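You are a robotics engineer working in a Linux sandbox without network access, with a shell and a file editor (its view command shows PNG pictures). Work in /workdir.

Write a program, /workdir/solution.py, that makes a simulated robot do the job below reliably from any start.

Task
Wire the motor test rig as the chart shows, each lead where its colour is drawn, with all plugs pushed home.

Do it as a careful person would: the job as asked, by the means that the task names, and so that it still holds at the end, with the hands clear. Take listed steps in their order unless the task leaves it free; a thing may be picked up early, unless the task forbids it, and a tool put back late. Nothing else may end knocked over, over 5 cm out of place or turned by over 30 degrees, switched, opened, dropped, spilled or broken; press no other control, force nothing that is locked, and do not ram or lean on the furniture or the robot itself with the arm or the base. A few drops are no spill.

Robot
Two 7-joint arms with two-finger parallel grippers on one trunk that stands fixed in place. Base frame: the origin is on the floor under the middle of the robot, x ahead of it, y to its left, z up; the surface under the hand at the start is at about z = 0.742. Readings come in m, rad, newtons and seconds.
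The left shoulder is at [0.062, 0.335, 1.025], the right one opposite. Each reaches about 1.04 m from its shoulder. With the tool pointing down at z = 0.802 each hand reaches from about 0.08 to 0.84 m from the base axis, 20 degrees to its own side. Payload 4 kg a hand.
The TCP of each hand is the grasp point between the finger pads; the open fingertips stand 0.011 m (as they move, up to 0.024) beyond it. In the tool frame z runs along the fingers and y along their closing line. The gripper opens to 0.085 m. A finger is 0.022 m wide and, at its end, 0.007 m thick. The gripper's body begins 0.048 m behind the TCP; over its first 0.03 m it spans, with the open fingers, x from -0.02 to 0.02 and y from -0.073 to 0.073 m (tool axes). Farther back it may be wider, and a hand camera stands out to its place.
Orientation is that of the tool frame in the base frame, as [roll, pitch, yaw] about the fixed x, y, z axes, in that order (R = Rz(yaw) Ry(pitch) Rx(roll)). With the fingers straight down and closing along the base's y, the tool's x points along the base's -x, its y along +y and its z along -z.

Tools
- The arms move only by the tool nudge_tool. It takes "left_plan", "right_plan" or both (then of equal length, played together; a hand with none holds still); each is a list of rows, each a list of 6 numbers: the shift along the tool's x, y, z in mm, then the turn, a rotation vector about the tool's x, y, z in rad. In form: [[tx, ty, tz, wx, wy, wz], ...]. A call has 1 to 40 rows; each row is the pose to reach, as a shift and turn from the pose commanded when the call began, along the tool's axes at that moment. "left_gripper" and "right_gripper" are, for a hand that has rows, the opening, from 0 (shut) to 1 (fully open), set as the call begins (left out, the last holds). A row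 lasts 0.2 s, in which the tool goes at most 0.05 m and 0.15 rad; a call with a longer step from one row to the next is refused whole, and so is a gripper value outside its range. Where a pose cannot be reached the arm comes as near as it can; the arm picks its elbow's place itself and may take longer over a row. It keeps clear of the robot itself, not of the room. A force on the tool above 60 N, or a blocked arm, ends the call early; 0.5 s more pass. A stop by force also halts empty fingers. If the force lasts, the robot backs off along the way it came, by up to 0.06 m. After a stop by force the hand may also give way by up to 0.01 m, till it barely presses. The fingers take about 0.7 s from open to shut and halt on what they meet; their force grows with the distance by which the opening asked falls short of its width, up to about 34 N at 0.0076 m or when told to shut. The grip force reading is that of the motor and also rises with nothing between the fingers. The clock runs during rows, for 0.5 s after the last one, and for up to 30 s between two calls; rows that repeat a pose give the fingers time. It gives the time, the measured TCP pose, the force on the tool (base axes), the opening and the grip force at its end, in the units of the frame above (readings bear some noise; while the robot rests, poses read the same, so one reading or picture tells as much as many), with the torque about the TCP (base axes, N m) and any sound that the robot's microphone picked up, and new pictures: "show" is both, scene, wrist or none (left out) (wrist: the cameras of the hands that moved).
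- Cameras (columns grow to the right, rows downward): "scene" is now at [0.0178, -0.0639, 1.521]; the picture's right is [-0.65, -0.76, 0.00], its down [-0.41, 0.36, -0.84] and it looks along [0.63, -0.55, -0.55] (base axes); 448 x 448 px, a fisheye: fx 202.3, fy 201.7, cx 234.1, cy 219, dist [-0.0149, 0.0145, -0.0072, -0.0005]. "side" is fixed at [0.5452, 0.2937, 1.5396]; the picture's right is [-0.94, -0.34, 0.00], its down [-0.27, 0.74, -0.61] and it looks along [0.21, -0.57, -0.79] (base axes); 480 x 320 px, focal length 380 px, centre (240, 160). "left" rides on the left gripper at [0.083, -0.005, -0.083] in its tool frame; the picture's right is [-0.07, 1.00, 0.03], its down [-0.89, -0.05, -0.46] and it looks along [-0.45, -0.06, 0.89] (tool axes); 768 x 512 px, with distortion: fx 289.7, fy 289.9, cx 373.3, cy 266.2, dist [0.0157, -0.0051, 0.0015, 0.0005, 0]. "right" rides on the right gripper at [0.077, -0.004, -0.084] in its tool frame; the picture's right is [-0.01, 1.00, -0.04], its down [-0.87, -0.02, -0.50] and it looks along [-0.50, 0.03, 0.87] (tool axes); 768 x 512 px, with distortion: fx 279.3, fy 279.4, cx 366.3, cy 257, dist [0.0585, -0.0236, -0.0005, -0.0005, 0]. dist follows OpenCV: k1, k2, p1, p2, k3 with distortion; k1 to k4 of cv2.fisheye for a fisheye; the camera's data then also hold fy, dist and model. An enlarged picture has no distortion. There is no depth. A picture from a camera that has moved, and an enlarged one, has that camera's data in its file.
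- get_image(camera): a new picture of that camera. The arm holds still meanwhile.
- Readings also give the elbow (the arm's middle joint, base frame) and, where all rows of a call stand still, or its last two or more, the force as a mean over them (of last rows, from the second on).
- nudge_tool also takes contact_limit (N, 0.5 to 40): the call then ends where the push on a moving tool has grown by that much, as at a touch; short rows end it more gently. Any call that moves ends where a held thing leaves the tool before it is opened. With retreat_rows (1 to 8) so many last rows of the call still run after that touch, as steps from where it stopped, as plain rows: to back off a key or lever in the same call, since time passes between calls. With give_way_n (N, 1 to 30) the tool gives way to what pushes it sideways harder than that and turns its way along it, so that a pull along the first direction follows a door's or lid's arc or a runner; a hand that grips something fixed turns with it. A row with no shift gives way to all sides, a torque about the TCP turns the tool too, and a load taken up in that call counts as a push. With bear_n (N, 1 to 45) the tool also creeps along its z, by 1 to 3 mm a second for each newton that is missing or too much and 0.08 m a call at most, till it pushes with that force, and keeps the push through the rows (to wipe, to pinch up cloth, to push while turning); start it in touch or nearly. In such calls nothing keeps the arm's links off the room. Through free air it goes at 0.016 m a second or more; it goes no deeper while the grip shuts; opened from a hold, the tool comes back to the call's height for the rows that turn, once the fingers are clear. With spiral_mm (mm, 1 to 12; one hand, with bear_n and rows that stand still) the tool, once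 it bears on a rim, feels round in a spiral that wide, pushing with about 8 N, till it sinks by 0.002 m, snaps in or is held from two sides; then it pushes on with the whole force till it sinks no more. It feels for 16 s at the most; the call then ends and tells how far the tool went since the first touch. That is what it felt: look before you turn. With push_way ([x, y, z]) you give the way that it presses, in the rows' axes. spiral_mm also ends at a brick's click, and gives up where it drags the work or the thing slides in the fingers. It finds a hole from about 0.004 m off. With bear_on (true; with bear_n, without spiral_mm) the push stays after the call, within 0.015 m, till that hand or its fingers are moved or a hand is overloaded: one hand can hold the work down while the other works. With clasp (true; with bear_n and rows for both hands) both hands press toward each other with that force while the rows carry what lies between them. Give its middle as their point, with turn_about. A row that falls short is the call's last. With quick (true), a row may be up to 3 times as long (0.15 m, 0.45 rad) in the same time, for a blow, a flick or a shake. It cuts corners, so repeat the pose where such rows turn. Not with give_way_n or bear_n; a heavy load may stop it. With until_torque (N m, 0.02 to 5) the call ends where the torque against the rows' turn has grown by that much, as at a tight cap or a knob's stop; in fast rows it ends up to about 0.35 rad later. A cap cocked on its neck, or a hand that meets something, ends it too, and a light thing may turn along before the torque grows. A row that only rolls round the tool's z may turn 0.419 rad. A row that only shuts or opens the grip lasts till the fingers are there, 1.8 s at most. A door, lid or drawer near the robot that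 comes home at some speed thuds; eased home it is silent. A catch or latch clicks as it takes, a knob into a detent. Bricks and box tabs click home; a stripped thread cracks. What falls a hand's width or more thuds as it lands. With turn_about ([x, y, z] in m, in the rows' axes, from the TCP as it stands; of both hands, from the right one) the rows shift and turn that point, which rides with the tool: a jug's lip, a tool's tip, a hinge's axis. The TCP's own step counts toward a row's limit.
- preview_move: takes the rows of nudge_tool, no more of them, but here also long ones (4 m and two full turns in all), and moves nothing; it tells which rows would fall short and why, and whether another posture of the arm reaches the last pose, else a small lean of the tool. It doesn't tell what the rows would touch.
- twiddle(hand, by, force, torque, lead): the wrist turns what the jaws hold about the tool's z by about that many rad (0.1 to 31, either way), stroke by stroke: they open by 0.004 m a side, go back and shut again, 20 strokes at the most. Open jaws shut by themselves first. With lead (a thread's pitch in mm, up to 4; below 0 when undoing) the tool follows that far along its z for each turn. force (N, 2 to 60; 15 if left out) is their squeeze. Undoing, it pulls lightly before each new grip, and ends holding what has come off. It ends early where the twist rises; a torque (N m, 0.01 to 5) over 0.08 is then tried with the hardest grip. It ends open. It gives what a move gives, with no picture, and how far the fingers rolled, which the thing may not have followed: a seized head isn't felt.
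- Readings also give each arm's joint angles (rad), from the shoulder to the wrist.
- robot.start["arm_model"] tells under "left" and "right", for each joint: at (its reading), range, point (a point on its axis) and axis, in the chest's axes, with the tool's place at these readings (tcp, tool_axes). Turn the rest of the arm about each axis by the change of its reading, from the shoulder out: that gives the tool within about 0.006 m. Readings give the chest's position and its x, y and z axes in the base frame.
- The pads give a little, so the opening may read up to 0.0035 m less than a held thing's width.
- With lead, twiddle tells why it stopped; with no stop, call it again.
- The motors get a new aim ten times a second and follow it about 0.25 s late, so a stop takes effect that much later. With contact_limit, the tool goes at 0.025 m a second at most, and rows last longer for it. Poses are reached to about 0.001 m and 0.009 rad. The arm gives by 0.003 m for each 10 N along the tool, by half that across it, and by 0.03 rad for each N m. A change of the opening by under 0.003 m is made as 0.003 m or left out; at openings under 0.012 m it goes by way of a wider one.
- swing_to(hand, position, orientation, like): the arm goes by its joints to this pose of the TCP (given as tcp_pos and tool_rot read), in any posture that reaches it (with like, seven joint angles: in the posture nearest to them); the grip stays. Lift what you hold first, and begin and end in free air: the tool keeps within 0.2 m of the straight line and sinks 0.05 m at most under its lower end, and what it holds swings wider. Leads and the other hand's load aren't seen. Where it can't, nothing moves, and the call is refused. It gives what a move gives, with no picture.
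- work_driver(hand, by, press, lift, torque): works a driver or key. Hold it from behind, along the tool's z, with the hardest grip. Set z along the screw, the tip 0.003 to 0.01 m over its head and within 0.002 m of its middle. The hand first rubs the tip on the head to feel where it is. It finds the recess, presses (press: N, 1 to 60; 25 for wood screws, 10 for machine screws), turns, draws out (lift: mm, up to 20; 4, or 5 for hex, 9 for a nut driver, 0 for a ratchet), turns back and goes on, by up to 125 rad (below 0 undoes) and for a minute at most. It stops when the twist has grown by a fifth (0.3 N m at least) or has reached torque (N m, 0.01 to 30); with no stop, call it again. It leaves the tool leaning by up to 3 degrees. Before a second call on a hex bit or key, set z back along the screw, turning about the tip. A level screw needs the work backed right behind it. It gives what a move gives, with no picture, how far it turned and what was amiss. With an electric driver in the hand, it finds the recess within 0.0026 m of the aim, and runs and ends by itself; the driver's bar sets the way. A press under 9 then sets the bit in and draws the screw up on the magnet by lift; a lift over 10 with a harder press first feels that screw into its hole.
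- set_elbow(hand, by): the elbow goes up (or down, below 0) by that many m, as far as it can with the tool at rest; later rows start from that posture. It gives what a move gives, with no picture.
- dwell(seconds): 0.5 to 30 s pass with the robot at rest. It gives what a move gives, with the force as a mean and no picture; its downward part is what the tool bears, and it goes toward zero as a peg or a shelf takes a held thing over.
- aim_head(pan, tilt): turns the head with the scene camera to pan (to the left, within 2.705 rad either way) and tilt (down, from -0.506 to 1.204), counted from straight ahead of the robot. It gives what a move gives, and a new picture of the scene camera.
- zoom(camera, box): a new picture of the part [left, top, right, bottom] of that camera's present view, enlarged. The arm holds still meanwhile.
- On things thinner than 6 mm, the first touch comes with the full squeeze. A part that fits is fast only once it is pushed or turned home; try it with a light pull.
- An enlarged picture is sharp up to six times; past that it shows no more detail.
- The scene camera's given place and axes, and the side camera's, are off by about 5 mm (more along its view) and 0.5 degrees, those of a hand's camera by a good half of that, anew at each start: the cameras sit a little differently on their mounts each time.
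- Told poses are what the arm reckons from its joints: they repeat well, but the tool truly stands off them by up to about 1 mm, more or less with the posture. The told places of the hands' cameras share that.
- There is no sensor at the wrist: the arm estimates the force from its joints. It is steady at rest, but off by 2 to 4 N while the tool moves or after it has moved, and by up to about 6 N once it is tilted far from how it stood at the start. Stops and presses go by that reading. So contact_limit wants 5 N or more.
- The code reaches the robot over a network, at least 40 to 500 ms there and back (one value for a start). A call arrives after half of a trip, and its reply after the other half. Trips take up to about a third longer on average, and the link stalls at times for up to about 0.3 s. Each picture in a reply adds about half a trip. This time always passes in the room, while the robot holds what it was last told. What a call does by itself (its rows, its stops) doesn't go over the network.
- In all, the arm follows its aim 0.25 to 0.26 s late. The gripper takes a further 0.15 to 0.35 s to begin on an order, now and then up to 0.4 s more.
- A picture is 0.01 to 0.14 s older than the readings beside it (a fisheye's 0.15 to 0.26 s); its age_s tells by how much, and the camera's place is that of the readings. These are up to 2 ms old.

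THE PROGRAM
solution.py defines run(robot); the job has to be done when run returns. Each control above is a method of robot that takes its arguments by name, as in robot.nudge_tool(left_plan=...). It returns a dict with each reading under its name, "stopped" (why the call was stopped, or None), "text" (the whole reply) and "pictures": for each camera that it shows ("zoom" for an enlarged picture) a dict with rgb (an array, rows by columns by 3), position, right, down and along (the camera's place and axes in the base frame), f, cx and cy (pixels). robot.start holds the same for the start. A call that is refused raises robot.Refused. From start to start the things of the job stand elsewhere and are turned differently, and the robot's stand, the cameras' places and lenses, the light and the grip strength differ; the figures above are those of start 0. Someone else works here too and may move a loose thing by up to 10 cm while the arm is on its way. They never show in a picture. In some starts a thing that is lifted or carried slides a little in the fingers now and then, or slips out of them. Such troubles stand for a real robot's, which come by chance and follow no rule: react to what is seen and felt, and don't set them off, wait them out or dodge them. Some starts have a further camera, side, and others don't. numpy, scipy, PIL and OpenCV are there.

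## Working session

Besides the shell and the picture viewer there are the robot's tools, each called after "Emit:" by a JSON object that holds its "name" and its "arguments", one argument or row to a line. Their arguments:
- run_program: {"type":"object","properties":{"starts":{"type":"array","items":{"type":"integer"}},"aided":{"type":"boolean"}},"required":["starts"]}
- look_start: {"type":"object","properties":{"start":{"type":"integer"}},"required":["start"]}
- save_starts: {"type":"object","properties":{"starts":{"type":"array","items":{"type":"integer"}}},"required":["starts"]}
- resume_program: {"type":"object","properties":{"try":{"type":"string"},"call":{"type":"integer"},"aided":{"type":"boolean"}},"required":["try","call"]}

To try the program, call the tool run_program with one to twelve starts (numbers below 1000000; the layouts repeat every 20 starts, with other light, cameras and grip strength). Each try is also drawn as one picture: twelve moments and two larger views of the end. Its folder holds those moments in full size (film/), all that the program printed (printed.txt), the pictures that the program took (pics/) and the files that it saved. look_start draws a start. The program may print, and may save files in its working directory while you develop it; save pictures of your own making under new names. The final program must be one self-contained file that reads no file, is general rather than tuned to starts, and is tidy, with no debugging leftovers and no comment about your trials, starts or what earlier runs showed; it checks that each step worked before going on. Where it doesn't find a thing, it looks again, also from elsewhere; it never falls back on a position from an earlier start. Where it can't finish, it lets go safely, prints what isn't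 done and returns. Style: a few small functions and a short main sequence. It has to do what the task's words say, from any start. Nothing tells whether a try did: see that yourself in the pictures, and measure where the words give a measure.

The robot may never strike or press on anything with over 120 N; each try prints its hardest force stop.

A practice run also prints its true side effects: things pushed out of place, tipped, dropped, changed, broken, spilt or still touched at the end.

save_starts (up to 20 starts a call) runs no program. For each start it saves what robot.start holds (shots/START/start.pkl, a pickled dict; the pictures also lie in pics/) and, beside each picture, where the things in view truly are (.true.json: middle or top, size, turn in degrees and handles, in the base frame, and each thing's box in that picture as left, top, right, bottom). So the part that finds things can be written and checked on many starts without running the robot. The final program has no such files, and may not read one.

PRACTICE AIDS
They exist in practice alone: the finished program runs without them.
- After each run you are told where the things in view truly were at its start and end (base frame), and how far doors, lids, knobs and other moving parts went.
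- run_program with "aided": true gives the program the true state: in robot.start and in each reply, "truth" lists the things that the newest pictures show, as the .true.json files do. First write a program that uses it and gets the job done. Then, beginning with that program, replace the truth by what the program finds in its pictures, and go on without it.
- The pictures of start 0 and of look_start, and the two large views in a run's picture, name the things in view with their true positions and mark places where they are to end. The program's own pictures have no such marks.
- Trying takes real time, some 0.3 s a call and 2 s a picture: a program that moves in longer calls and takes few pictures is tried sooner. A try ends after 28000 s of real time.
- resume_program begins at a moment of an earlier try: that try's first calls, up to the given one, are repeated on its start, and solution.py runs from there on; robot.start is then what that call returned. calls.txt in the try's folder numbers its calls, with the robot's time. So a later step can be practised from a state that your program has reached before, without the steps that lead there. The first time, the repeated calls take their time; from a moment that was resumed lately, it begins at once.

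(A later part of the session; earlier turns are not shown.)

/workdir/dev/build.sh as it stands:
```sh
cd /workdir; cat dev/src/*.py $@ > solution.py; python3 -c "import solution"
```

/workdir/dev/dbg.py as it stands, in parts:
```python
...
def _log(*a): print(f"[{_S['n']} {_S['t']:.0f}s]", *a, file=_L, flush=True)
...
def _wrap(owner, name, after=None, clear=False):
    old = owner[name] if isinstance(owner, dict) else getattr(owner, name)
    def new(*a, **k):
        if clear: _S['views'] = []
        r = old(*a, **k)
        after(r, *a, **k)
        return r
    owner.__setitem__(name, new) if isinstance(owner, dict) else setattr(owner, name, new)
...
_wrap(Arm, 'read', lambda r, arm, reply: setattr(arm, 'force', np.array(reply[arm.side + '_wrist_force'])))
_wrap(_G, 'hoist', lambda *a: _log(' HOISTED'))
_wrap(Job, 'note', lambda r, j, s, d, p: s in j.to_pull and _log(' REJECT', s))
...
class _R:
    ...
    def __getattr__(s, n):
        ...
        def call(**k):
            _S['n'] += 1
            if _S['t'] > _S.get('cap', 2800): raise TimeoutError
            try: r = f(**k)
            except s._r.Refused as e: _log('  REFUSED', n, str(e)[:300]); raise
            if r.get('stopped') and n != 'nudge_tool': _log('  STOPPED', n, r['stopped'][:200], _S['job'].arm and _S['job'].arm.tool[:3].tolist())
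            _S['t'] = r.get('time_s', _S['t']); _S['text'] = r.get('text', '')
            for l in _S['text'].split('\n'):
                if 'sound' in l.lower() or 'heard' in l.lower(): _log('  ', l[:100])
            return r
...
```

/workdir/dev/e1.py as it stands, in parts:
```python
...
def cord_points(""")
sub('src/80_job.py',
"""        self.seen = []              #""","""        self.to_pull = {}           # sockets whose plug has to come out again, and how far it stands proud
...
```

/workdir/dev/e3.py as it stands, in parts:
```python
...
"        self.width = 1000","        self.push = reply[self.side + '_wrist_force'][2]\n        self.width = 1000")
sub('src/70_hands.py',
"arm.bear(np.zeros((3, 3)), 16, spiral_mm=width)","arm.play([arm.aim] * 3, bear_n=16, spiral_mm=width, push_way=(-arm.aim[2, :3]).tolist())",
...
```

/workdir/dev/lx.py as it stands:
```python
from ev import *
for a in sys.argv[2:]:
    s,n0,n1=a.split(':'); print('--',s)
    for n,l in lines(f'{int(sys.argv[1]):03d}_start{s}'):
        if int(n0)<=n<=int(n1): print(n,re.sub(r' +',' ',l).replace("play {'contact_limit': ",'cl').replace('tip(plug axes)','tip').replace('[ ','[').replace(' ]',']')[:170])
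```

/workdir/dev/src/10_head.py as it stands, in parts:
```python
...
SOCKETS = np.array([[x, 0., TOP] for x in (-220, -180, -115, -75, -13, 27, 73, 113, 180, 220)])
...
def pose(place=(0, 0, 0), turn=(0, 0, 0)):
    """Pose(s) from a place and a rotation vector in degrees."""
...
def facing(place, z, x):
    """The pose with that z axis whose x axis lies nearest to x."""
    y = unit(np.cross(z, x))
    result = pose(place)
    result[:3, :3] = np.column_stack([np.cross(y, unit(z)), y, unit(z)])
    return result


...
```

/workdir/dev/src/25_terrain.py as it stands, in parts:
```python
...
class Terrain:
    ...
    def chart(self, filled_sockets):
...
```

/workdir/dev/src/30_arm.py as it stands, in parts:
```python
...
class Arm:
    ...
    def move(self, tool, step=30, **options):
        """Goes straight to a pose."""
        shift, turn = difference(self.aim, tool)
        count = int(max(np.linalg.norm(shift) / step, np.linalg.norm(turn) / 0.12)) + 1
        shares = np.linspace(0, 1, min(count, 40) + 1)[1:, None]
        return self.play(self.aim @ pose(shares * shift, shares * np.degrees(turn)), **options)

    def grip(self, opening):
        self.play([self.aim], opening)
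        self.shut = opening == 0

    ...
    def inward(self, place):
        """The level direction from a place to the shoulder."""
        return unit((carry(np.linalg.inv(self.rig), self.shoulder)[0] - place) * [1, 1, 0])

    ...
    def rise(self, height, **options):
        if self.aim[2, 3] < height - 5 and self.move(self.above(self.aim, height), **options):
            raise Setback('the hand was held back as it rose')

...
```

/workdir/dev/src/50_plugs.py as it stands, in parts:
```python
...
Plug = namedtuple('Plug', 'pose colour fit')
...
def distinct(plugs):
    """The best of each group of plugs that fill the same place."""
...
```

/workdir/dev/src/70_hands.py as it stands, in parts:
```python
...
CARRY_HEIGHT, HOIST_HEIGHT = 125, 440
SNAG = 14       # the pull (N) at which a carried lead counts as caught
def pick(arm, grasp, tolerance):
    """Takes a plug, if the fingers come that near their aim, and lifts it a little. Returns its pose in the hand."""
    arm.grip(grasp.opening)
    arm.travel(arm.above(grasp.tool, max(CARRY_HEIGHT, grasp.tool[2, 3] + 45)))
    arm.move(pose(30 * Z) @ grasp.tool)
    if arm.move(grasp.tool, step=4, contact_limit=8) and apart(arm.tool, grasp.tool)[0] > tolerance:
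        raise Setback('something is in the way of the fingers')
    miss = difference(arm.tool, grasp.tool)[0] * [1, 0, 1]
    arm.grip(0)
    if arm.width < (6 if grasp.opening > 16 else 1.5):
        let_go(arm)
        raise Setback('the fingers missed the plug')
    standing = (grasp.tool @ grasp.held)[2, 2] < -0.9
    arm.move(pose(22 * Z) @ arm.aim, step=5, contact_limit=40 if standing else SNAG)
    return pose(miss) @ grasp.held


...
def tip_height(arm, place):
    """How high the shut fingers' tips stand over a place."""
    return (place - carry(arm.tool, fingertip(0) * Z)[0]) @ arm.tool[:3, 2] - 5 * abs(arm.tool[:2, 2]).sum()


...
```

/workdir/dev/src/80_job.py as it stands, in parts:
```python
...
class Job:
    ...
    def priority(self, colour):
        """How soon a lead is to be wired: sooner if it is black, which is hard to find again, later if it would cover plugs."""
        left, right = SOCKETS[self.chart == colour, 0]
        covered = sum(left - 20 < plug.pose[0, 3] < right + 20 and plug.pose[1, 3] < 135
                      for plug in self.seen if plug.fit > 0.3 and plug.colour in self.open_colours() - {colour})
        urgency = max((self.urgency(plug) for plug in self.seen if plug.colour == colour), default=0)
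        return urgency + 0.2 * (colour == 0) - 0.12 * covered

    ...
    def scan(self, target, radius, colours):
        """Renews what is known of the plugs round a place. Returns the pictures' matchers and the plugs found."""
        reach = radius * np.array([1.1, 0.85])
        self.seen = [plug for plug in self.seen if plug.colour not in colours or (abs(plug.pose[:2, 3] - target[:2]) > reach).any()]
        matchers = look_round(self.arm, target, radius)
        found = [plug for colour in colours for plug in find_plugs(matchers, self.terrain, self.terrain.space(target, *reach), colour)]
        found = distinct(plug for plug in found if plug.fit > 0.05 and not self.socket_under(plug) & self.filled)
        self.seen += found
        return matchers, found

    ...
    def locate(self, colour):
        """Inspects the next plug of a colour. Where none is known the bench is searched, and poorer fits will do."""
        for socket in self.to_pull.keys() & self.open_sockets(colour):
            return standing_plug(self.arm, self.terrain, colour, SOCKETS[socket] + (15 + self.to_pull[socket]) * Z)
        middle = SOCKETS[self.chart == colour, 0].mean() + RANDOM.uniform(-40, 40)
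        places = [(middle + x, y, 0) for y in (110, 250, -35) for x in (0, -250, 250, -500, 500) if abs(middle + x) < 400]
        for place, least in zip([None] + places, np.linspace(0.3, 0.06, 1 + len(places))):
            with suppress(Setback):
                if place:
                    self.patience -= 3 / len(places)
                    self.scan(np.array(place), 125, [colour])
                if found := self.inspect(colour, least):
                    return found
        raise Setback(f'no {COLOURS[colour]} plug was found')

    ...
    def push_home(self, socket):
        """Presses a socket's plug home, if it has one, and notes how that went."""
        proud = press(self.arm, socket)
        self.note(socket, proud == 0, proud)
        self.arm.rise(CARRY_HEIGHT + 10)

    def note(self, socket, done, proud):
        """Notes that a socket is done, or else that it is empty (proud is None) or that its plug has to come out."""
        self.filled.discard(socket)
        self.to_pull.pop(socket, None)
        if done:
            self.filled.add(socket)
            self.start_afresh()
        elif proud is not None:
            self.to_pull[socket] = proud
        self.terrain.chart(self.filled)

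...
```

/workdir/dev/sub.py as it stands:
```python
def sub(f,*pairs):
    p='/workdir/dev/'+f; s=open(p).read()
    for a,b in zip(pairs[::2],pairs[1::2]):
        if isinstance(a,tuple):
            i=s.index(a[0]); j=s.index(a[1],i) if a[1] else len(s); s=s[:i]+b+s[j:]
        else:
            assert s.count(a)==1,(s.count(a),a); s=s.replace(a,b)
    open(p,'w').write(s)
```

```bash
cd /workdir/dev; cat > e4.py <<'EOF'
from sub import sub
sub('src/70_hands.py',
"""    standing = (grasp.tool @ grasp.held)[2, 2] < -0.9
    arm.move(pose(22 * Z) @ arm.aim, step=5, contact_limit=40 if standing else SNAG)
""","""    lift, pull = (45, 40) if (grasp.tool @ grasp.held)[2, 2] < -0.9 else (22, SNAG)     # an upright plug may sit tight
    arm.move(pose(lift * Z) @ arm.aim, step=5, contact_limit=pull)
""")
sub('src/80_job.py',
"""        self.seen = [plug for plug in self.seen if plug.colour not in colours or (abs(plug.pose[:2, 3] - target[:2]) > reach).any()]
""","""        self.seen = [plug for plug in self.seen if plug.colour not in colours or np.linalg.norm(plug.pose[:2, 3] - target[:2]) > 52]
""",
"for plug in self.seen if plug.fit > 0.3 and plug.colour in","for plug in distinct(self.seen) if plug.fit > 0.3 and plug.colour in",
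"""        places = [(middle + x, y, 0) for y in (110, 250, -35) for x in (0, -250, 250, -500, 500) if abs(middle + x) < 400]
""","""        places = [(middle + x, y, 0) for x in (0, -250, 250, -500, 500) for y in (110, 20, 250) if abs(middle + x) < 400]
        places.sort(key=lambda place: np.hypot(place[0] - middle, 2.2 * (place[1] - 110)))
""",
"""        self.arm.rise(CARRY_HEIGHT + 10)

    def note""","""        self.arm.rise(CARRY_HEIGHT + 10)
        if proud is None:       # its lead may hang on the fingers
            self.arm.grip(30)
            self.arm.rise(300, contact_limit=25)

    def note""",
"""        elif proud is not None:
            self.to_pull[socket] = proud
""","""        elif proud is None:     # its plug may lie beside it
            self.seen.append(Plug(facing(SOCKETS[socket], X, Y), self.chart[socket], 0.4))
        else:
            self.to_pull[socket] = proud
""")
sub('dbg.py',"_wrap(_G, 'hoist'","_wrap(_G, 'push_in', lambda r, arm, p: _log('  pushed', round(tip_height(arm, p), 1), 'F', arm.push, 'in', round((arm.force @ arm.rig[:3, :3]) @ arm.inward(p)), arm.snapped))\n_wrap(_G, 'hoist'")
EOF
python3 e4.py; sh build.sh dev/dbg.py; python3 lx.py 17 104:1033:1056 | cut -c1-170 | head -12; python3 lx.py 15 105:755:768 101:305:316| cut -c1-170
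```

```text
-- 104
1033 SURVEY [-88. -35. 0.] 
1038 play {} OUT at [-280.1 -197.9 128.] d [58.2 -54.7 -37.] F [1.1 0.9 -2.1] w 0.0
1038 swing [88. 30.] [-0.2 0.3 -1.6 0.2 -0.7 1.2 -0.4] 
1039 REFUSED swing_to it found no way there; nothing moved
1040 play {} OUT at [-280.2 -197.4 128.1] d [67.4 -64.3 -42.3] F [0.1 0.2 -2.1] w 0.0
1040 swing [102. 32.] [-0.1 0.4 -1.6 0.1 -0.8 1.4 -0.4] 
1041 REFUSED swing_to it found no way there; nothing moved
1042 play {} OUT at [-282.9 -194.9 130.9] d [64.4 -61.6 -39.3] F [-0. -0.5 -1.3] w 0.0
1042 swing [97. 28.] [-0.1 0.4 -1.5 0.1 -0.8 1.3 -0.4] 
1043 REFUSED swing_to it found no way there; nothing moved
1044 play {} OUT at [-287.6 -188.3 136.1] d [61. -56.3 -35.4] F [0.1 0.3 -1.8] w 0.0
-- 105
758 picked w 11.9 miss [0.7 0. 0.1] F [-1. -0.2 -0.1]
760 in hand 0.72 d [0. -0.3 0.5] tip [-0.3 -1.3 0.1] slant -80.5 -79.1 w 11.9
762 swing [0. 0.] [1. 0.4 0.6 0.9 -1. -0.2 -1.1] hold
764 cl14} OUT at [145.8 -86.5 244.1] d [8.8 -32. 53.] F [0.6 -2.5 1.] w 11.9
764 swing [63. 43.] [0.4 -0. -0.2 0.3 -1.2 -0.5 -0.2] hold
766 cl14} OUT at [145.2 -84.5 242.7] d [9.4 -34.9 58.3] F [0.9 -1. 0.9] w 11.9
766 swing [69. 40.] [0.6 0.1 0. 0.3 -1.3 -0.4 -0.3] hold
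768 cl14} OUT at [144.5 -83. 240.4] d [9.1 -34.3 56.7] F [1.4 -1.4 1.9] w 11.9
768 swing [67. 40.] [0.6 0.1 0. 0.3 -1.3 -0.4 -0.3] hold
-- 101
307 scan [60. 185. 8.] orange 0.98
307 INSPECT right orange 0.98 at [58.5 178.6 7.4] pin [-0.9 0.5 -0.] sl [-0.4 -0.8 0.4] moved 6
307 plan 3.9 grasp 2.0 o21 sq1 slant -50.1 z [-0.7 0.1 -0.7] socket 5 [0. 1.]
312 play {} OUT at [46.1 -81.6 245.7] d [-9.4 -11.6 -17.4] F [2.9 0.7 -0.4] w 21.6
312 swing [23. 40.] [0.4 0.1 0. 1. -1.1 -0.5 -0.9] 
314 play {} OUT at [45.5 -81.4 245.6] d [-14.8 -12. -36.2] F [3.7 -0.2 -0.8] w 21.6
314 swing [41. 54.] [0.3 -0.1 -0.1 0.8 -1.4 -0.3 -0.4] 
316 play {} OUT at [44.7 -79.9 245.9] d [-15.3 -10.7 -35.8] F [3.9 -0.5 -0.7] w 21.6
316 swing [40. 54.] [0.3 -0.1 -0.1 0.8 -1.4 -0.2 -0.4] 
```

```bash
cd /workdir/dev; sed -i "s/_S.get('cap', 2800)/_S.get('cap', 3600)/" dbg.py; sh build.sh dev/dbg.py
```

```text
(no output)
```

Emit:
{"name": "run_program", "arguments": {
  "starts": [100,101,103,104,105,106,107,108,112,113,118,119]
}}

```text
start 100: the program ran to its end; ended at 3305 s after 1569 calls; force stops 0; side effects: none; picture: runs/019_start100/film.png
truly, at the start (base frame, m): black lead middle [0.736, -0.054, 0.758]; black plug middle [0.732, -0.012, 0.748], turned -1.0 degrees; black plug middle [0.659, 0.023, 0.748], turned -86.0 degrees; red lead middle [0.717, -0.144, 0.751]; red plug middle [0.656, -0.129, 0.751], turned -4.0 degrees; red plug middle [0.655, -0.2, 0.751], turned 73.0 degrees; orange lead middle [0.697, -0.453, 0.749]; orange plug middle [0.704, -0.57, 0.748], turned -64.0 degrees; orange plug middle [0.647, -0.476, 0.748], turned 164.0 degrees; yellow lead middle [0.734, -0.382, 0.75]; yellow plug middle [0.642, -0.285, 0.751], turned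 150.0 degrees; yellow plug middle [0.706, -0.52, 0.748], turned -91.0 degrees; blue lead middle [0.676, -0.525, 0.759]; blue plug middle [0.6, -0.54, 0.749], turned 106.0 degrees; blue plug middle [0.637, -0.536, 0.748], turned 160.0 degrees; crossbar middle [0.58, 0.382, 0.752], turned -95.0 degrees
truly, at the end (base frame, m): black lead middle [0.598, -0.13, 0.797]; black plug middle [0.562, -0.241, 0.788], turned 48.0 degrees; black plug middle [0.582, -0.04, 0.789], turned -171.0 degrees; red lead middle [0.609, -0.107, 0.791]; red plug middle [0.581, -0.077, 0.788], turned -103.0 degrees; red plug middle [0.577, -0.142, 0.788], turned -93.0 degrees; orange lead middle [0.626, -0.201, 0.803]; orange plug middle [0.573, -0.183, 0.788], turned -114.0 degrees; orange plug middle [0.565, -0.281, 0.789], turned -61.0 degrees; yellow lead middle [0.615, -0.363, 0.793]; yellow plug middle [0.561, -0.331, 0.788], turned -126.0 degrees; yellow plug middle [0.553, -0.437, 0.788], turned -112.0 degrees; blue lead middle [0.609, -0.419, 0.82]; blue plug middle [0.55, -0.477, 0.788], turned -118.0 degrees; blue plug middle [0.558, -0.371, 0.788], turned -125.0 degrees
All plugs are home.
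sim 3305 real 4470 cpu 323

start 101: the program ran to its end; ended at 1394 s after 682 calls; force stops 0; side effects: none; picture: runs/019_start101/film.png
truly, at the start (base frame, m): black lead middle [0.864, 0.035, 0.746]; black plug middle [0.873, 0.116, 0.738], turned 52.0 degrees; black plug middle [0.814, 0.077, 0.738], turned 19.0 degrees; red lead middle [0.786, 0.003, 0.738]; red plug middle [0.714, 0.13, 0.739], turned 70.0 degrees; red plug middle [0.777, -0.117, 0.739], turned -167.0 degrees; orange lead middle [0.708, -0.188, 0.75]; orange plug middle [0.688, -0.276, 0.741], turned -7.0 degrees; orange plug middle [0.68, -0.143, 0.74], turned 30.0 degrees; yellow lead middle [0.718, -0.269, 0.738]; yellow plug middle [0.687, -0.1, 0.738], turned 121.0 degrees; yellow plug middle [0.691, -0.429, 0.741], turned -44.0 degrees; blue lead middle [0.784, -0.299, 0.762]; blue plug middle [0.821, -0.328, 0.739], turned 108.0 degrees; blue plug middle [0.69, -0.234, 0.741], turned 29.0 degrees; knurled nut middle [0.587, 0.188, 0.74], turned -81.0 degrees
truly, at the end (base frame, m): black lead middle [0.675, -0.085, 0.776]; black plug middle [0.595, 0.027, 0.779], turned -138.0 degrees; black plug middle [0.604, -0.175, 0.778], turned -70.0 degrees; red lead middle [0.669, -0.068, 0.762]; red plug middle [0.6, -0.077, 0.778], turned -127.0 degrees; red plug middle [0.596, -0.013, 0.778], turned -138.0 degrees; orange lead middle [0.627, -0.152, 0.784]; orange plug middle [0.605, -0.219, 0.778], turned -133.0 degrees; orange plug middle [0.599, -0.118, 0.778], turned -157.0 degrees; yellow lead middle [0.781, -0.274, 0.75]; yellow plug middle [0.69, -0.133, 0.742], turned 139.0 degrees; yellow plug middle [0.79, -0.433, 0.74], turned -88.0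 degrees; blue lead middle [0.784, -0.295, 0.77]; blue plug middle [0.821, -0.329, 0.738], turned 108.0 degrees; blue plug middle [0.688, -0.232, 0.742], turned 61.0 degrees
r view in views]
            ~~~~~~~^^^^^^^^^^^^^^^^^^^^^^^^
  File "solution.py", line 584, in __init__
    self.masks = colour_masks(cv2.GaussianBlur(view.rgb, None, 0.7), grey, 12 * self.scale)
                 ~~~~~~~~~~~~^^^^^^^^^^^^^^^^^^^^^^^^^^^^^^^^^^^^^^^^^^^^^^^^^^^^^^^^^^^^^^
  File "solution.py", line 539, in colour_masks
    curves = np.dstack([np.interp(range(256), (0, level, 255), (0, 1, 255 / grey.mean())) for level in grey])
                                                                                                       ^^^^
TypeError: 'NoneType' object is not iterable

sim 1394 real 1969 cpu 160

start 103: the program ran to its end; ended at 2420 s after 1203 calls; force stops 0; side effects: none; picture: runs/019_start103/film.png
truly, at the start (base frame, m): black lead middle [0.673, -0.303, 0.757]; black plug middle [0.688, -0.223, 0.743], turned -70.0 degrees; black plug middle [0.687, -0.349, 0.74], turned 3.0 degrees; red lead middle [0.808, -0.156, 0.747]; red plug middle [0.866, -0.11, 0.741], turned 50.0 degrees; red plug middle [0.854, -0.076, 0.742], turned -163.0 degrees; orange lead middle [0.8, -0.074, 0.738]; orange plug middle [0.747, -0.008, 0.74], turned 119.0 degrees; orange plug middle [0.759, -0.053, 0.741], turned 172.0 degrees; yellow lead middle [0.679, -0.574, 0.741]; yellow plug middle [0.644, -0.648, 0.745], turned -1.0 degrees; yellow plug middle [0.664, -0.577, 0.741], turned 81.0 degrees; blue lead middle [0.691, -0.56, 0.742]; blue plug middle [0.752, -0.506, 0.742], turned -79.0 degrees; blue plug middle [0.773, -0.587, 0.741], turned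 20.0 degrees; knurled nut middle [0.583, 0.116, 0.742], turned -111.0 degrees
truly, at the end (base frame, m): black lead middle [0.584, -0.183, 0.792]; black plug middle [0.597, -0.32, 0.781], turned -3.0 degrees; black plug middle [0.623, -0.119, 0.78], turned -100.0 degrees; red lead middle [0.662, -0.185, 0.778]; red plug middle [0.616, -0.162, 0.78], turned -159.0 degrees; red plug middle [0.61, -0.226, 0.781], turned -145.0 degrees; orange lead middle [0.593, -0.299, 0.785]; orange plug middle [0.606, -0.266, 0.78], turned -141.0 degrees; orange plug middle [0.596, -0.366, 0.78], turned -123.0 degrees; yellow lead middle [0.618, -0.477, 0.778]; yellow plug middle [0.592, -0.411, 0.78], turned -99.0 degrees; yellow plug middle [0.58, -0.515, 0.78], turned -70.0 degrees; blue lead middle [0.635, -0.492, 0.781]; blue plug middle [0.571, -0.56, 0.78], turned 165.0 degrees; blue plug middle [0.587, -0.452, 0.78], turned -131.0 degrees
All plugs are home.
sim 2420 real 3301 cpu 195

start 104: the program ran to its end; ended at 1852 s after 869 calls; force stops 0; side effects: none; picture: runs/019_start104/film.png
truly, at the start (base frame, m): black lead middle [0.629, 0.553, 0.752]; black plug middle [0.613, 0.557, 0.75], turned 157.0 degrees; black plug middle [0.622, 0.468, 0.75], turned -176.0 degrees; red lead middle [0.693, 0.456, 0.752]; red plug middle [0.667, 0.363, 0.75], turned -17.0 degrees; red plug middle [0.75, 0.393, 0.75], turned 128.0 degrees; orange lead middle [0.629, 0.439, 0.754]; orange plug middle [0.703, 0.307, 0.755], turned -6.0 degrees; orange plug middle [0.54, 0.574, 0.75], turned 17.0 degrees; yellow lead middle [0.75, 0.294, 0.755]; yellow plug middle [0.626, 0.328, 0.75], turned -162.0 degrees; yellow plug middle [0.819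, 0.208, 0.75], turned -158.0 degrees; blue lead middle [0.87, 0.128, 0.748]; blue plug middle [0.916, 0.077, 0.751], turned -87.0 degrees; blue plug middle [0.837, 0.041, 0.75], turned -161.0 degrees; square pillar middle [0.475, 0.657, 0.811], turned -87.0 degrees
truly, at the end (base frame, m): black lead middle [0.552, 0.332, 0.791]; black plug middle [0.455, 0.391, 0.79], turned -60.0 degrees; black plug middle [0.589, 0.229, 0.79], turned -108.0 degrees; red lead middle [0.543, 0.373, 0.794]; red plug middle [0.523, 0.307, 0.79], turned -106.0 degrees; red plug middle [0.481, 0.359, 0.79], turned -82.0 degrees; orange lead middle [0.602, 0.297, 0.79]; orange plug middle [0.614, 0.199, 0.79], turned -107.0 degrees; orange plug middle [0.548, 0.277, 0.79], turned -97.0 degrees; yellow lead middle [0.739, 0.152, 0.793]; yellow plug middle [0.644, 0.163, 0.79], turned -106.0 degrees; yellow plug middle [0.712, 0.08, 0.79], turned -126.0 degrees; blue lead middle [0.741, 0.111, 0.808]; blue plug middle [0.739, 0.054, 0.79], turned -70.0 degrees; blue plug middle [0.669, 0.137, 0.79], turned -47.0 degrees; square pillar middle [0.475, 0.657, 0.811], turned -87.0 degrees
All plugs are home.
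sim 1852 real 2545 cpu 134

start 105: the program ran to its end; ended at 2680 s after 1215 calls; force stops 0; side effects: none; picture: runs/019_start105/film.png
truly, at the start (base frame, m): black lead middle [0.726, -0.104, 0.75]; black plug middle [0.679, -0.169, 0.748], turned 179.0 degrees; black plug middle [0.68, -0.096, 0.744], turned -17.0 degrees; red lead middle [0.774, -0.137, 0.754]; red plug middle [0.752, -0.201, 0.744], turned -167.0 degrees; red plug middle [0.812, -0.183, 0.744], turned -156.0 degrees; orange lead middle [0.752, -0.136, 0.75]; orange plug middle [0.767, 0.015, 0.744], turned 0.0 degrees; orange plug middle [0.695, -0.237, 0.747], turned -23.0 degrees; yellow lead middle [0.764, -0.296, 0.75]; yellow plug middle [0.712, -0.341, 0.744], turned 30.0 degrees; yellow plug middle [0.722, -0.249, 0.747], turned -176.0 degrees; blue lead middle [0.805, -0.505, 0.746]; blue plug middle [0.789, -0.542, 0.748], turned 84.0 degrees; blue plug middle [0.795, -0.408, 0.745], turned -16.0 degrees; knurled nut middle [0.584, 0.133, 0.745], turned -54.0 degrees
truly, at the end (base frame, m): black lead middle [0.65, -0.168, 0.784]; black plug middle [0.596, -0.041, 0.784], turned -135.0 degrees; black plug middle [0.608, -0.248, 0.784], turned -140.0 degrees; red lead middle [0.665, -0.117, 0.773]; red plug middle [0.602, -0.146, 0.784], turned -139.0 degrees; red plug middle [0.6, -0.079, 0.784], turned -106.0 degrees; orange lead middle [0.639, -0.211, 0.791]; orange plug middle [0.606, -0.183, 0.784], turned -84.0 degrees; orange plug middle [0.61, -0.288, 0.784], turned -147.0 degrees; yellow lead middle [0.664, -0.393, 0.785]; yellow plug middle [0.618, -0.434, 0.784], turned -19.0 degrees; yellow plug middle [0.613, -0.328, 0.784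], turned -45.0 degrees; blue lead middle [0.68, -0.431, 0.798]; blue plug middle [0.623, -0.479, 0.784], turned -107.0 degrees; blue plug middle [0.617, -0.37, 0.784], turned -88.0 degrees; crossbar middle [0.533, 0.385, 0.748], turned -73.0 degrees
All plugs are home.
sim 2680 real 3528 cpu 214

start 106: the program ran to its end; ended at 2152 s after 1052 calls; force stops 0; side effects: none; picture: runs/019_start106/film.png
truly, at the start (base frame, m): black lead middle [0.706, -0.109, 0.75]; black plug middle [0.701, -0.181, 0.741], turned -4.0 degrees; black plug middle [0.697, -0.138, 0.741], turned 33.0 degrees; red lead middle [0.859, -0.007, 0.739]; red plug middle [0.825, 0.086, 0.741], turned 37.0 degrees; red plug middle [0.816, -0.042, 0.741], turned 25.0 degrees; orange lead middle [0.792, -0.217, 0.76]; orange plug middle [0.756, -0.217, 0.741], turned -162.0 degrees; orange plug middle [0.761, -0.279, 0.741], turned 161.0 degrees; yellow lead middle [0.816, -0.328, 0.746]; yellow plug middle [0.757, -0.323, 0.741], turned 2.0 degrees; yellow plug middle [0.755, -0.377, 0.741], turned 146.0 degrees; blue lead middle [0.809, -0.431, 0.751]; blue plug middle [0.788, -0.43, 0.744], turned 75.0 degrees; blue plug middle [0.711, -0.44, 0.741], turned 126.0 degrees; knurled nut middle [0.531, 0.255, 0.742], turned -138.0 degrees
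truly, at the end (base frame, m): black lead middle [0.601, -0.059, 0.785]; black plug middle [0.6, 0.033, 0.781], turned -126.0 degrees; black plug middle [0.602, -0.168, 0.781], turned 24.0 degrees; red lead middle [0.688, -0.032, 0.772]; red plug middle [0.604, -0.07, 0.781], turned -90.0 degrees; red plug middle [0.602, -0.005, 0.781], turned -89.0 degrees; orange lead middle [0.66, -0.166, 0.783]; orange plug middle [0.605, -0.112, 0.781], turned -114.0 degrees; orange plug middle [0.608, -0.215, 0.781], turned -135.0 degrees; yellow lead middle [0.676, -0.332, 0.773]; yellow plug middle [0.61, -0.26, 0.781], turned -119.0 degrees; yellow plug middle [0.613, -0.368, 0.781], turned -139.0 degrees; blue lead middle [0.642, -0.333, 0.795]; blue plug middle [0.611, -0.3, 0.781], turned -119.0 degrees; blue plug middle [0.616, -0.406, 0.781], turned -99.0 degrees; crossbar middle [0.566, 0.475, 0.745], turned -75.0 degrees
All plugs are home.
sim 2152 real 2970 cpu 205

start 107: the program ran to its end; ended at 2708 s after 1306 calls; force stops 3, the hardest at 60 N; side effects: none; picture: runs/019_start107/film.png
truly, at the start (base frame, m): black lead middle [0.69, -0.101, 0.745]; black plug middle [0.623, 0.018, 0.738], turned 171.0 degrees; black plug middle [0.686, -0.208, 0.741], turned -113.0 degrees; red lead middle [0.724, -0.035, 0.738]; red plug middle [0.701, 0.039, 0.738], turned 132.0 degrees; red plug middle [0.761, -0.152, 0.738], turned -147.0 degrees; orange lead middle [0.695, -0.432, 0.741]; orange plug middle [0.681, -0.532, 0.739], turned 173.0 degrees; orange plug middle [0.641, -0.443, 0.739], turned 59.0 degrees; yellow lead middle [0.7, -0.483, 0.741]; yellow plug middle [0.646, -0.513, 0.738], turned -67.0 degrees; yellow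 plug middle [0.669, -0.585, 0.738], turned -110.0 degrees; blue lead middle [0.715, -0.469, 0.745]; blue plug middle [0.743, -0.423, 0.738], turned 116.0 degrees; blue plug middle [0.652, -0.548, 0.738], turned -178.0 degrees; black detector middle [0.645, 0.152, 0.744], turned -92.0 degrees
truly, at the end (base frame, m): black lead middle [0.607, -0.152, 0.776]; black plug middle [0.568, -0.246, 0.778], turned 178.0 degrees; black plug middle [0.583, -0.034, 0.778], turned 60.0 degrees; red lead middle [0.624, -0.113, 0.779]; red plug middle [0.586, -0.078, 0.778], turned -118.0 degrees; red plug middle [0.581, -0.14, 0.778], turned -74.0 degrees; orange lead middle [0.612, -0.293, 0.789]; orange plug middle [0.576, -0.183, 0.778], turned -129.0 degrees; orange plug middle [0.568, -0.284, 0.778], turned -118.0 degrees; yellow lead middle [0.606, -0.372, 0.787]; yellow plug middle [0.555, -0.436, 0.778], turned -106.0 degrees; yellow plug middle [0.563, -0.331, 0.778], turned -140.0 degrees; blue lead middle [0.595, -0.395, 0.784]; blue plug middle [0.559, -0.372, 0.778], turned -154.0 degrees; blue plug middle [0.551, -0.476, 0.778], turned -115.0 degrees
All plugs are home.
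sim 2708 real 3811 cpu 213

start 108: the program ran to its end; ended at 3618 s after 1855 calls; force stops 1, the hardest at 182 N; side effects: none; picture: runs/019_start108/film.png
truly, at the start (base frame, m): black lead middle [0.867, -0.225, 0.751]; black plug middle [0.813, -0.263, 0.753], turned -129.0 degrees; black plug middle [0.884, -0.163, 0.753], turned 40.0 degrees; red lead middle [0.612, -0.478, 0.782]; red plug middle [0.734, -0.466, 0.753], turned -50.0 degrees; red plug middle [0.63, -0.546, 0.752], turned -11.0 degrees; orange lead middle [0.771, -0.303, 0.755]; orange plug middle [0.732, -0.369, 0.755], turned -48.0 degrees; orange plug middle [0.683, -0.32, 0.754], turned -12.0 degrees; yellow lead middle [0.676, -0.559, 0.752]; yellow plug middle [0.616, -0.636, 0.752], turned -144.0 degrees; blue lead middle [0.656, -0.602, 0.754]; blue plug middle [0.648, -0.5, 0.754], turned 6.0 degrees; blue plug middle [0.57, -0.717, 0.752], turned 67.0 degrees; knurled nut middle [0.615, 0.023, 0.754], turned -108.0 degrees
truly, at the end (base frame, m): black lead middle [0.651, -0.28, 0.796]; black plug middle [0.585, -0.378, 0.792], turned -96.0 degrees; black plug middle [0.628, -0.174, 0.792], turned -81.0 degrees; red lead middle [0.68, -0.243, 0.784]; red plug middle [0.606, -0.278, 0.792], turned -104.0 degrees; red plug middle [0.62, -0.215, 0.792], turned -104.0 degrees; orange lead middle [0.635, -0.347, 0.797]; orange plug middle [0.598, -0.319, 0.792], turned -125.0 degrees; orange plug middle [0.576, -0.419, 0.792], turned -137.0 degrees; yellow lead middle [0.633, -0.518, 0.783]; yellow plug middle [0.545, -0.564, 0.793], turned -56.0 degrees; yellow plug middle [0.567, -0.464, 0.793], turned -125.0 degrees; blue lead middle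 [0.646, -0.579, 0.771]; blue plug middle [0.707, -0.536, 0.757], turned -76.0 degrees; blue plug middle [0.537, -0.605, 0.793], turned -81.0 degrees
TIME [0, 1, 2, 3, 4, 5, 6, 8, 9]
sim 3618 real 4671 cpu 319

start 112: the program ran to its end; ended at 2037 s after 918 calls; force stops 0; side effects: none; picture: runs/019_start112/film.png
truly, at the start (base frame, m): black lead middle [0.843, -0.056, 0.745]; black plug middle [0.784, -0.003, 0.743], turned 96.0 degrees; black plug middle [0.775, -0.165, 0.743], turned 62.0 degrees; red lead middle [0.714, -0.189, 0.746]; red plug middle [0.697, -0.329, 0.743], turned -34.0 degrees; red plug middle [0.725, -0.146, 0.765], turned -91.0 degrees; orange lead middle [0.725, -0.14, 0.752]; orange plug middle [0.76, -0.273, 0.744], turned -149.0 degrees; orange plug middle [0.688, -0.029, 0.745], turned -1.0 degrees; yellow lead middle [0.781, -0.509, 0.746]; yellow plug middle [0.702, -0.501, 0.744], turned -177.0 degrees; yellow plug middle [0.705, -0.543, 0.744], turned 114.0 degrees; blue lead middle [0.677, -0.411, 0.745]; blue plug middle [0.64, -0.499, 0.744], turned 119.0 degrees; blue plug middle [0.691, -0.291, 0.743], turned 156.0 degrees; knurled nut middle [0.557, 0.159, 0.745], turned -92.0 degrees
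truly, at the end (base frame, m): black lead middle [0.654, -0.104, 0.797]; black plug middle [0.602, -0.209, 0.783], turned -118.0 degrees; black plug middle [0.605, -0.002, 0.783], turned -109.0 degrees; red lead middle [0.647, -0.14, 0.788]; red plug middle [0.605, -0.041, 0.783], turned -93.0 degrees; red plug middle [0.604, -0.107, 0.783], turned -107.0 degrees; orange lead middle [0.633, -0.195, 0.793]; orange plug middle [0.602, -0.249, 0.783], turned -112.0 degrees; orange plug middle [0.603, -0.146, 0.783], turned -100.0 degrees; yellow lead middle [0.641, -0.326, 0.791]; yellow plug middle [0.598, -0.404, 0.783], turned -140.0 degrees; yellow plug middle [0.601, -0.295, 0.783], turned -108.0 degrees; blue lead middle [0.595, -0.333, 0.783]; blue plug middle [0.599, -0.331, 0.783], turned -43.0 degrees; blue plug middle [0.597, -0.437, 0.783], turned -21.0 degrees
All plugs are home.
sim 2037 real 3044 cpu 182

start 113: the program ran to its end; ended at 3620 s after 1641 calls; force stops 2, the hardest at 81 N; side effects: none; picture: runs/019_start113/film.png
truly, at the start (base frame, m): black lead middle [0.726, -0.196, 0.748]; black plug middle [0.693, -0.089, 0.746], turned -150.0 degrees; black plug middle [0.785, -0.151, 0.746], turned 121.0 degrees; red lead middle [0.696, 0.028, 0.759]; red plug middle [0.688, 0.029, 0.747], turned -11.0 degrees; red plug middle [0.689, 0.073, 0.748], turned -144.0 degrees; orange lead middle [0.765, -0.041, 0.752]; orange plug middle [0.75, 0.06, 0.747], turned 64.0 degrees; orange plug middle [0.688, -0.181, 0.75], turned -172.0 degrees; yellow lead middle [0.718, -0.42, 0.752]; yellow plug middle [0.676, -0.47, 0.746], turned 177.0 degrees; yellow plug middle [0.767, -0.498, 0.746], turned -71.0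 degrees; blue lead middle [0.783, -0.408, 0.747]; blue plug middle [0.819, -0.454, 0.746], turned -174.0 degrees; blue plug middle [0.724, -0.361, 0.749], turned 180.0 degrees; crossbar middle [0.59, 0.483, 0.75], turned -96.0 degrees
truly, at the end (base frame, m): black lead middle [0.652, -0.093, 0.779]; black plug middle [0.608, -0.187, 0.787], turned -30.0 degrees; black plug middle [0.607, 0.015, 0.786], turned -114.0 degrees; red lead middle [0.645, -0.065, 0.785]; red plug middle [0.607, -0.025, 0.787], turned -111.0 degrees; red plug middle [0.607, -0.092, 0.786], turned -146.0 degrees; orange lead middle [0.639, -0.161, 0.786]; orange plug middle [0.609, -0.129, 0.786], turned -97.0 degrees; orange plug middle [0.61, -0.231, 0.787], turned -89.0 degrees; yellow lead middle [0.724, -0.312, 0.773]; yellow plug middle [0.789, -0.258, 0.757], turned 23.0 degrees; yellow plug middle [0.612, -0.384, 0.787], turned -98.0 degrees; blue lead middle [0.632, -0.375, 0.797]; blue plug middle [0.604, -0.319, 0.787], turned 129.0 degrees; blue plug middle [0.613, -0.425, 0.786], turned -111.0 degrees; crossbar middle [0.59, 0.483, 0.75], turned -96.0 degrees
TIME [0, 1, 2, 3, 4, 5, 7, 8, 9]
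sim 3620 real 4547 cpu 300

start 118: the program ran to its end; ended at 1826 s after 884 calls; force stops 1, the hardest at 60 N; side effects: none; picture: runs/019_start118/film.png
truly, at the start (base frame, m): black lead middle [0.848, -0.071, 0.744]; black plug middle [0.77, -0.036, 0.748], turned 76.0 degrees; black plug middle [0.809, -0.034, 0.747], turned 155.0 degrees; red lead middle [0.661, -0.218, 0.774]; red plug middle [0.671, -0.105, 0.747], turned -138.0 degrees; red plug middle [0.669, -0.188, 0.747], turned 34.0 degrees; orange lead middle [0.764, -0.078, 0.745]; orange plug middle [0.715, 0.068, 0.747], turned 139.0 degrees; orange plug middle [0.758, -0.098, 0.747], turned -163.0 degrees; yellow lead middle [0.678, -0.383, 0.75]; yellow plug middle [0.661, -0.485, 0.75], turned 138.0 degrees; yellow plug middle [0.688, -0.242, 0.748], turned 180.0 degrees; blue lead middle [0.741, -0.442, 0.745]; blue plug middle [0.678, -0.341, 0.748], turned -15.0 degrees; blue plug middle [0.768, -0.548, 0.748], turned 156.0 degrees; knurled nut middle [0.567, 0.149, 0.748], turned -76.0 degrees
truly, at the end (base frame, m): black lead middle [0.64, -0.139, 0.783]; black plug middle [0.587, -0.229, 0.787], turned -78.0 degrees; black plug middle [0.589, -0.024, 0.787], turned -112.0 degrees; red lead middle [0.64, -0.112, 0.784]; red plug middle [0.589, -0.063, 0.787], turned -91.0 degrees; red plug middle [0.588, -0.128, 0.787], turned -94.0 degrees; orange lead middle [0.64, -0.258, 0.786]; orange plug middle [0.588, -0.169, 0.787], turned -106.0 degrees; orange plug middle [0.586, -0.272, 0.787], turned -132.0 degrees; yellow lead middle [0.648, -0.39, 0.779]; yellow plug middle [0.585, -0.423, 0.787], turned -104.0 degrees; yellow plug middle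 [0.586, -0.317, 0.787], turned -115.0 degrees; blue lead middle [0.659, -0.422, 0.792]; blue plug middle [0.585, -0.464, 0.787], turned -109.0 degrees; blue plug middle [0.585, -0.358, 0.787], turned -138.0 degrees
All plugs are home.
sim 1826 real 2531 cpu 160

start 119: the program ran to its end; ended at 2588 s after 1265 calls; force stops 0; side effects: none; picture: runs/019_start119/film.png
truly, at the start (base frame, m): black lead middle [0.776, -0.103, 0.763]; black plug middle [0.697, -0.056, 0.75], turned 82.0 degrees; black plug middle [0.686, -0.126, 0.751], turned 156.0 degrees; red lead middle [0.865, -0.202, 0.754]; red plug middle [0.917, -0.16, 0.747], turned 25.0 degrees; red plug middle [0.817, -0.188, 0.747], turned 170.0 degrees; orange lead middle [0.666, -0.441, 0.752]; orange plug middle [0.648, -0.451, 0.748], turned 50.0 degrees; orange plug middle [0.654, -0.543, 0.748], turned -164.0 degrees; yellow lead middle [0.737, -0.435, 0.748]; yellow plug middle [0.676, -0.504, 0.75], turned 172.0 degrees; yellow plug middle [0.765, -0.368, 0.748], turned -20.0 degrees; blue lead middle [0.68, -0.503, 0.755]; blue plug middle [0.7, -0.611, 0.747], turned -142.0 degrees; blue plug middle [0.639, -0.413, 0.767], turned 4.0 degrees; crossbar middle [0.679, 0.364, 0.751], turned -112.0 degrees
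truly, at the end (base frame, m): black lead middle [0.608, -0.17, 0.79]; black plug middle [0.592, -0.275, 0.787], turned -101.0 degrees; black plug middle [0.617, -0.073, 0.788], turned -180.0 degrees; red lead middle [0.626, -0.15, 0.79]; red plug middle [0.615, -0.11, 0.787], turned -107.0 degrees; red plug middle [0.606, -0.174, 0.787], turned -105.0 degrees; orange lead middle [0.652, -0.276, 0.783]; orange plug middle [0.586, -0.315, 0.788], turned -107.0 degrees; orange plug middle [0.601, -0.213, 0.788], turned -92.0 degrees; yellow lead middle [0.626, -0.452, 0.786]; yellow plug middle [0.565, -0.466, 0.787], turned -106.0 degrees; yellow plug middle [0.579, -0.362, 0.787], turned -131.0 degrees; blue lead middle [0.613, -0.451, 0.798]; blue plug middle [0.572, -0.402, 0.787], turned -147.0 degrees; blue plug middle [0.559, -0.505, 0.787], turned -103.0 degrees
All plugs are home.
sim 2588 real 3614 cpu 185
```

```bash
cd /workdir/dev; export OMP_NUM_THREADS=1; python3 st.py 19; echo; grep -H "passed its limit\|STOPPED\|blocked" ../runs/019_*/log.txt | cut -c17-330; grep -h SETBACK ../runs/019_start101/log.txt | tail -5 | cut -c1-150
```

```text
100 : calr |52|| Rr_ Rr_ R2~+ R1~~N R1~~N Rr!plugN R1~(1.9) REJECT 1 Rr!rose!held+ Kr_ Kr_ K4~+ Kr_ K0c K0~+ Yr_ Y8~+ Y6~+ Or_ OrL!plug Or!plug O5~~!pin_N O3~+ |840|| O5~+ B9c Br_ B9~+ B7~+++++(3.2) REJECT 4+++++ Kr!rose!held(3.5) REJECT 4 Kr!heldN |1188|||| K4L!rose KrL |1263 Kr!plug |1290||||||| Kr_ REJECT 0 Kr HOISTED_N K0~+ |1476 K4~+++++++++++!end
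101 : calr |50|| Rr_ R1+ RrL!held R2+ Kr_ K4+ |272|||| Kr_ K0c K0+ Or_ Or_ O5+ |496 Or_ O3~+ Yr!held Yr_ Yr!held!out!end
103 : calr |53|| K0c Kr_ K4~+ |163 Kr_ K0c K0~+ Or_ Or_ O5~+ O3~+ Yr_ Y6~+ |460 Yr!held Y8!slip_N Y8~(4.1) REJECT 8 Yr_N Y8~(2.7) REJECT 8 Yr_N Y8~+ Rr_ Rr_ R2~+ Rr_ R1!pose_N R1c R1!fing R1~~+ |1007 B9~+ |1054||| Br_ B7~+++++++++++!end
104 : call |51|| K0~+ K4~+ Yr_ Y6~+ Yr_ Y8!pose_N Y8~+ Or_ Or_ O3~+ O5~+ Br_ B7~~+ |549 B9~!fing |596| Br_N B9~+ R1~+ Rr_ Rr_ R2~+++++++++++!end
105 : calr |50|| Y8~(4.0) REJECT 8 Yr_N Y6~(3.3) REJECT 6 Yr_N Y6~~!pin_N Yr Yr_ Y8~(4.0) REJECT 8 Yr HOISTED_N Y6~+ |466|| Y8~+ Kr_ K4L!plug K4~+ K0~+ O5~~+ |718|| Or_ O3~(3.4) REJECT 3 Or_N O3!pin_N O3~+ R1~+ R2+ B7+ B9!rose!held B9!rose!held Br_ B9~~+++++++++++!end
106 : calr |50|| B9~+ Br_ B7+ Rr_ Rr_ R2+ R1+ Or_ O5+ O3!fing_N O3+ K0!plug Kr!plug K0+ |494|||||| Kr_ K4(3.4) REJECT 4 Kr_N K4(3.4) REJECT 4 Kr_N K4!pin_N REJECT 0 Kr HOISTED_N K4~+ Kr_ K0+ Y8+ Yr_ Y6~+++++++++++!end
107 : calr |53|| K4~~N K4~~(2.0) REJECT 4 Kr_N K4~~(13.6) REJECT 4 Kr_N K4~~(2.4) REJECT 4 Kr!poseN |400 Kr!rose!held Kr_ K4~(6.3) REJECT 4 Kr HOISTED_N K4~+ |596 K0~(3.6) REJECT 0 Kr_N K0~~+ O5cc O5!fing Or_ Or_ O5!fing O5~+ O3!fing Or_ O3~~+ R1~+ R2~+ Y8~~+ |1118 Y6~+ B9~+ B7~~+++++++++++!end
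108 : calr |54|| Rr_ R2~+ R1~+ K4~+ |223 Kr_ K0+ O5+ O3+ Yr_ Yr_ Y8~+ Y6+ B9~+ Br!held |573 B7!slip!heldN B7!slip!heldN B7!slip!heldN |725 Br!plug Br_ B7!slip_N B7!slip_N REJECT 9 Br!held_N B7+ |942|| Br!held B9!fing Br!held |1030|| Br!held |1081||| BrL!held+++++++++N Br!held Br!held B9!slip!heldN |1293|||||| Br!held |1369|| Br!fing |1405| Br!held REJECT 7 Br HOISTED_N B9+ Br!held Br!held B7!fing |1614|||| B7!fing Br!held |1690|||||||| B7!plug+++++++N!end
112 : calr |50|| R2+ Rr_ R1!slip_N R1!pin_N R1~+ Br_ B7!plug B9+ B7~(2.5) REJECT 7 Br_N B7~+ K4~+ K0~+ Y8c Y8+ Y6~+ Or_ Or_ O5+ Or_ O3!slip_N O3!slip_N O3~+++++++++++!end
113 : calr |50|| Or_ O5+ |140|| Or_ O3(1.4) REJECT 3 Or_N |288 Or_ O3~+ K0!pin_N K0(2.6) REJECT 0 Kr_N K4~(3.5) REJECT 4 Kr_N K4~(3.3) REJECT 4 Kr_N Kr_ Kr_ K4+ |758||| Kr_ K0+ R1!plug Rr_ RrL!held R2~(4.1) REJECT 2 Rr_N R1(2.8) REJECT 1 Rr_N R1+ call R2~+ Br_ B9!pin_N B9+ Br_ B7!pin_N B7~+ Y8(3.7) REJECT 8 Yr_N Y8+ Yr_ Yr_ Yr!end
118 : calr |52|| R1~+ Rr_ R2~+ Kr_ Kr_ Kr_ K4~~+ Kr_ K0~+ Or_ Or_ O5~~+ |486||| O3!plug Or_ O3~+ Y8~+ Yr_ Y6~+ Br_ B9~+ B7~+++++++++++!end
119 : calr |53|| Kr_ K4~+ Kr_ K0!pin_N K0~+ O5~~!pin_N Or_ O5~+ Or_ Or_ O3~+ R1c R1!pin_N R1!pin_N Rr_ Rr_ R1~(3.8) REJECT 1 Rr_N R1~(1.9) REJECT 1 Rr_N R2~+ |846 Rr_ R1~~(2.2) REJECT 1 Rr_N R1~+ Y8~+ Y6~+ Br_ B9~+ |1164 B7~+++++++++++!end
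506 swing; 234 P+; 136 laid; 133 spiral; 61 PN; 31 REJECT; 27 P(; 27 the hand was held up on its way <lay_down travel; 12 the fingers missed the plug <advance pick; 12 the pin did not find the socket <advance insert; 12 end <attempt <lambda>; 10 cord; 10 the plug has slipped <insert see_in_hand; 8 something is in the way of the fingers <advance pick; 6 the hand was held back as it rose <advance rise; 5 HOISTE; 2 there is no way to a pose <insert travel; 1 the sockets were not made out <use calibrate; 1 a cord is between the fingers <press point_at; 1 the plug has turned too far in the fingers <advance insert; 1 there is no way to a pose <lay_down travel; 1 the hand was held up on its way <hoist travel; 
t100/log.txt:[330 769s]   play {'contact_limit': 40} the arm was blocked  at [-179.6   -0.2   80.4] d [  0.4   0.1 -43.6] F [-0.4  3.1 -4.1] w 12.0
t100/log.txt:[1103 2376s]   play {'contact_limit': 40} the arm was blocked  at [-15.5   9.3  85.4] d [  0.1  -2.2 -38.3] F [-0.4  3.7 -6.1] w 16.8
t107/log.txt:[963 2040s]   play {} the force on the tool passed its limit at 60 N (the readings are from after the   at [-75.2  -0.8  93.9] d [-3.2  2.6 19.3] F [ 0.7 -2.3 -0.4] w 0.0
t107/log.txt:[1006 2128s]   play {} the force on the tool passed its limit at 60 N (the readings are from after the   at [-180.3    0.2   93.9] d [-0.9  3.1 14.6] F [ 0.3 -1.1  0.8] w 0.0
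t107/log.txt:[1246 2610s]   play {} the force on the tool passed its limit at 60 N (the readings are from after the   at [112.9  -0.6  93.8] d [-1.3  4.  19.3] F [ 0.2 -1.8 -0.2] w 0.0
t108/log.txt:[738 1474s]   play {} the force on the tool passed its limit at 182 N (the readings are from after the  at [118.6 166.8  37. ] d [-5.3  1.7  6.9] F [ 0.9 -1.9  3.6] w 0.0
t113/log.txt:[599 1364s]   play {} the force on the tool passed its limit at 81 N (the readings are from after the   at [-12.   -0.1  96.1] d [ 1.3  3.8 18.8] F [0.8 1.4 2.1] w 0.0
t113/log.txt:[953 2143s]   play {} the force on the tool passed its limit at 60 N (the readings are from after the   at [-114.8    0.7   97.3] d [ 0.5  4.4 19. ] F [-0.4  0.8  4.1] w 0.0
t118/log.txt:[820 1727s]   play {} the force on the tool passed its limit at 60 N (the readings are from after the   at [112.8   0.1  93.9] d [-1.6  4.2 18.5] F [-1.   0.2  2.3] w 0.0
[157 340s] SETBACK the hand was held up on its way < wire_all wire attempt advance lay_down travel
[580 1204s] SETBACK the hand was held up on its way < wire_all wire attempt advance lay_down travel
[627 1289s] SETBACK the hand was held up on its way < wire_all wire attempt advance lay_down travel
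[663 1356s] SETBACK the sockets were not made out < attempt advance plan use calibrate
[672 1372s] SETBACK end < _run_module_as_main _run_code <module> run attempt <lambda>
```

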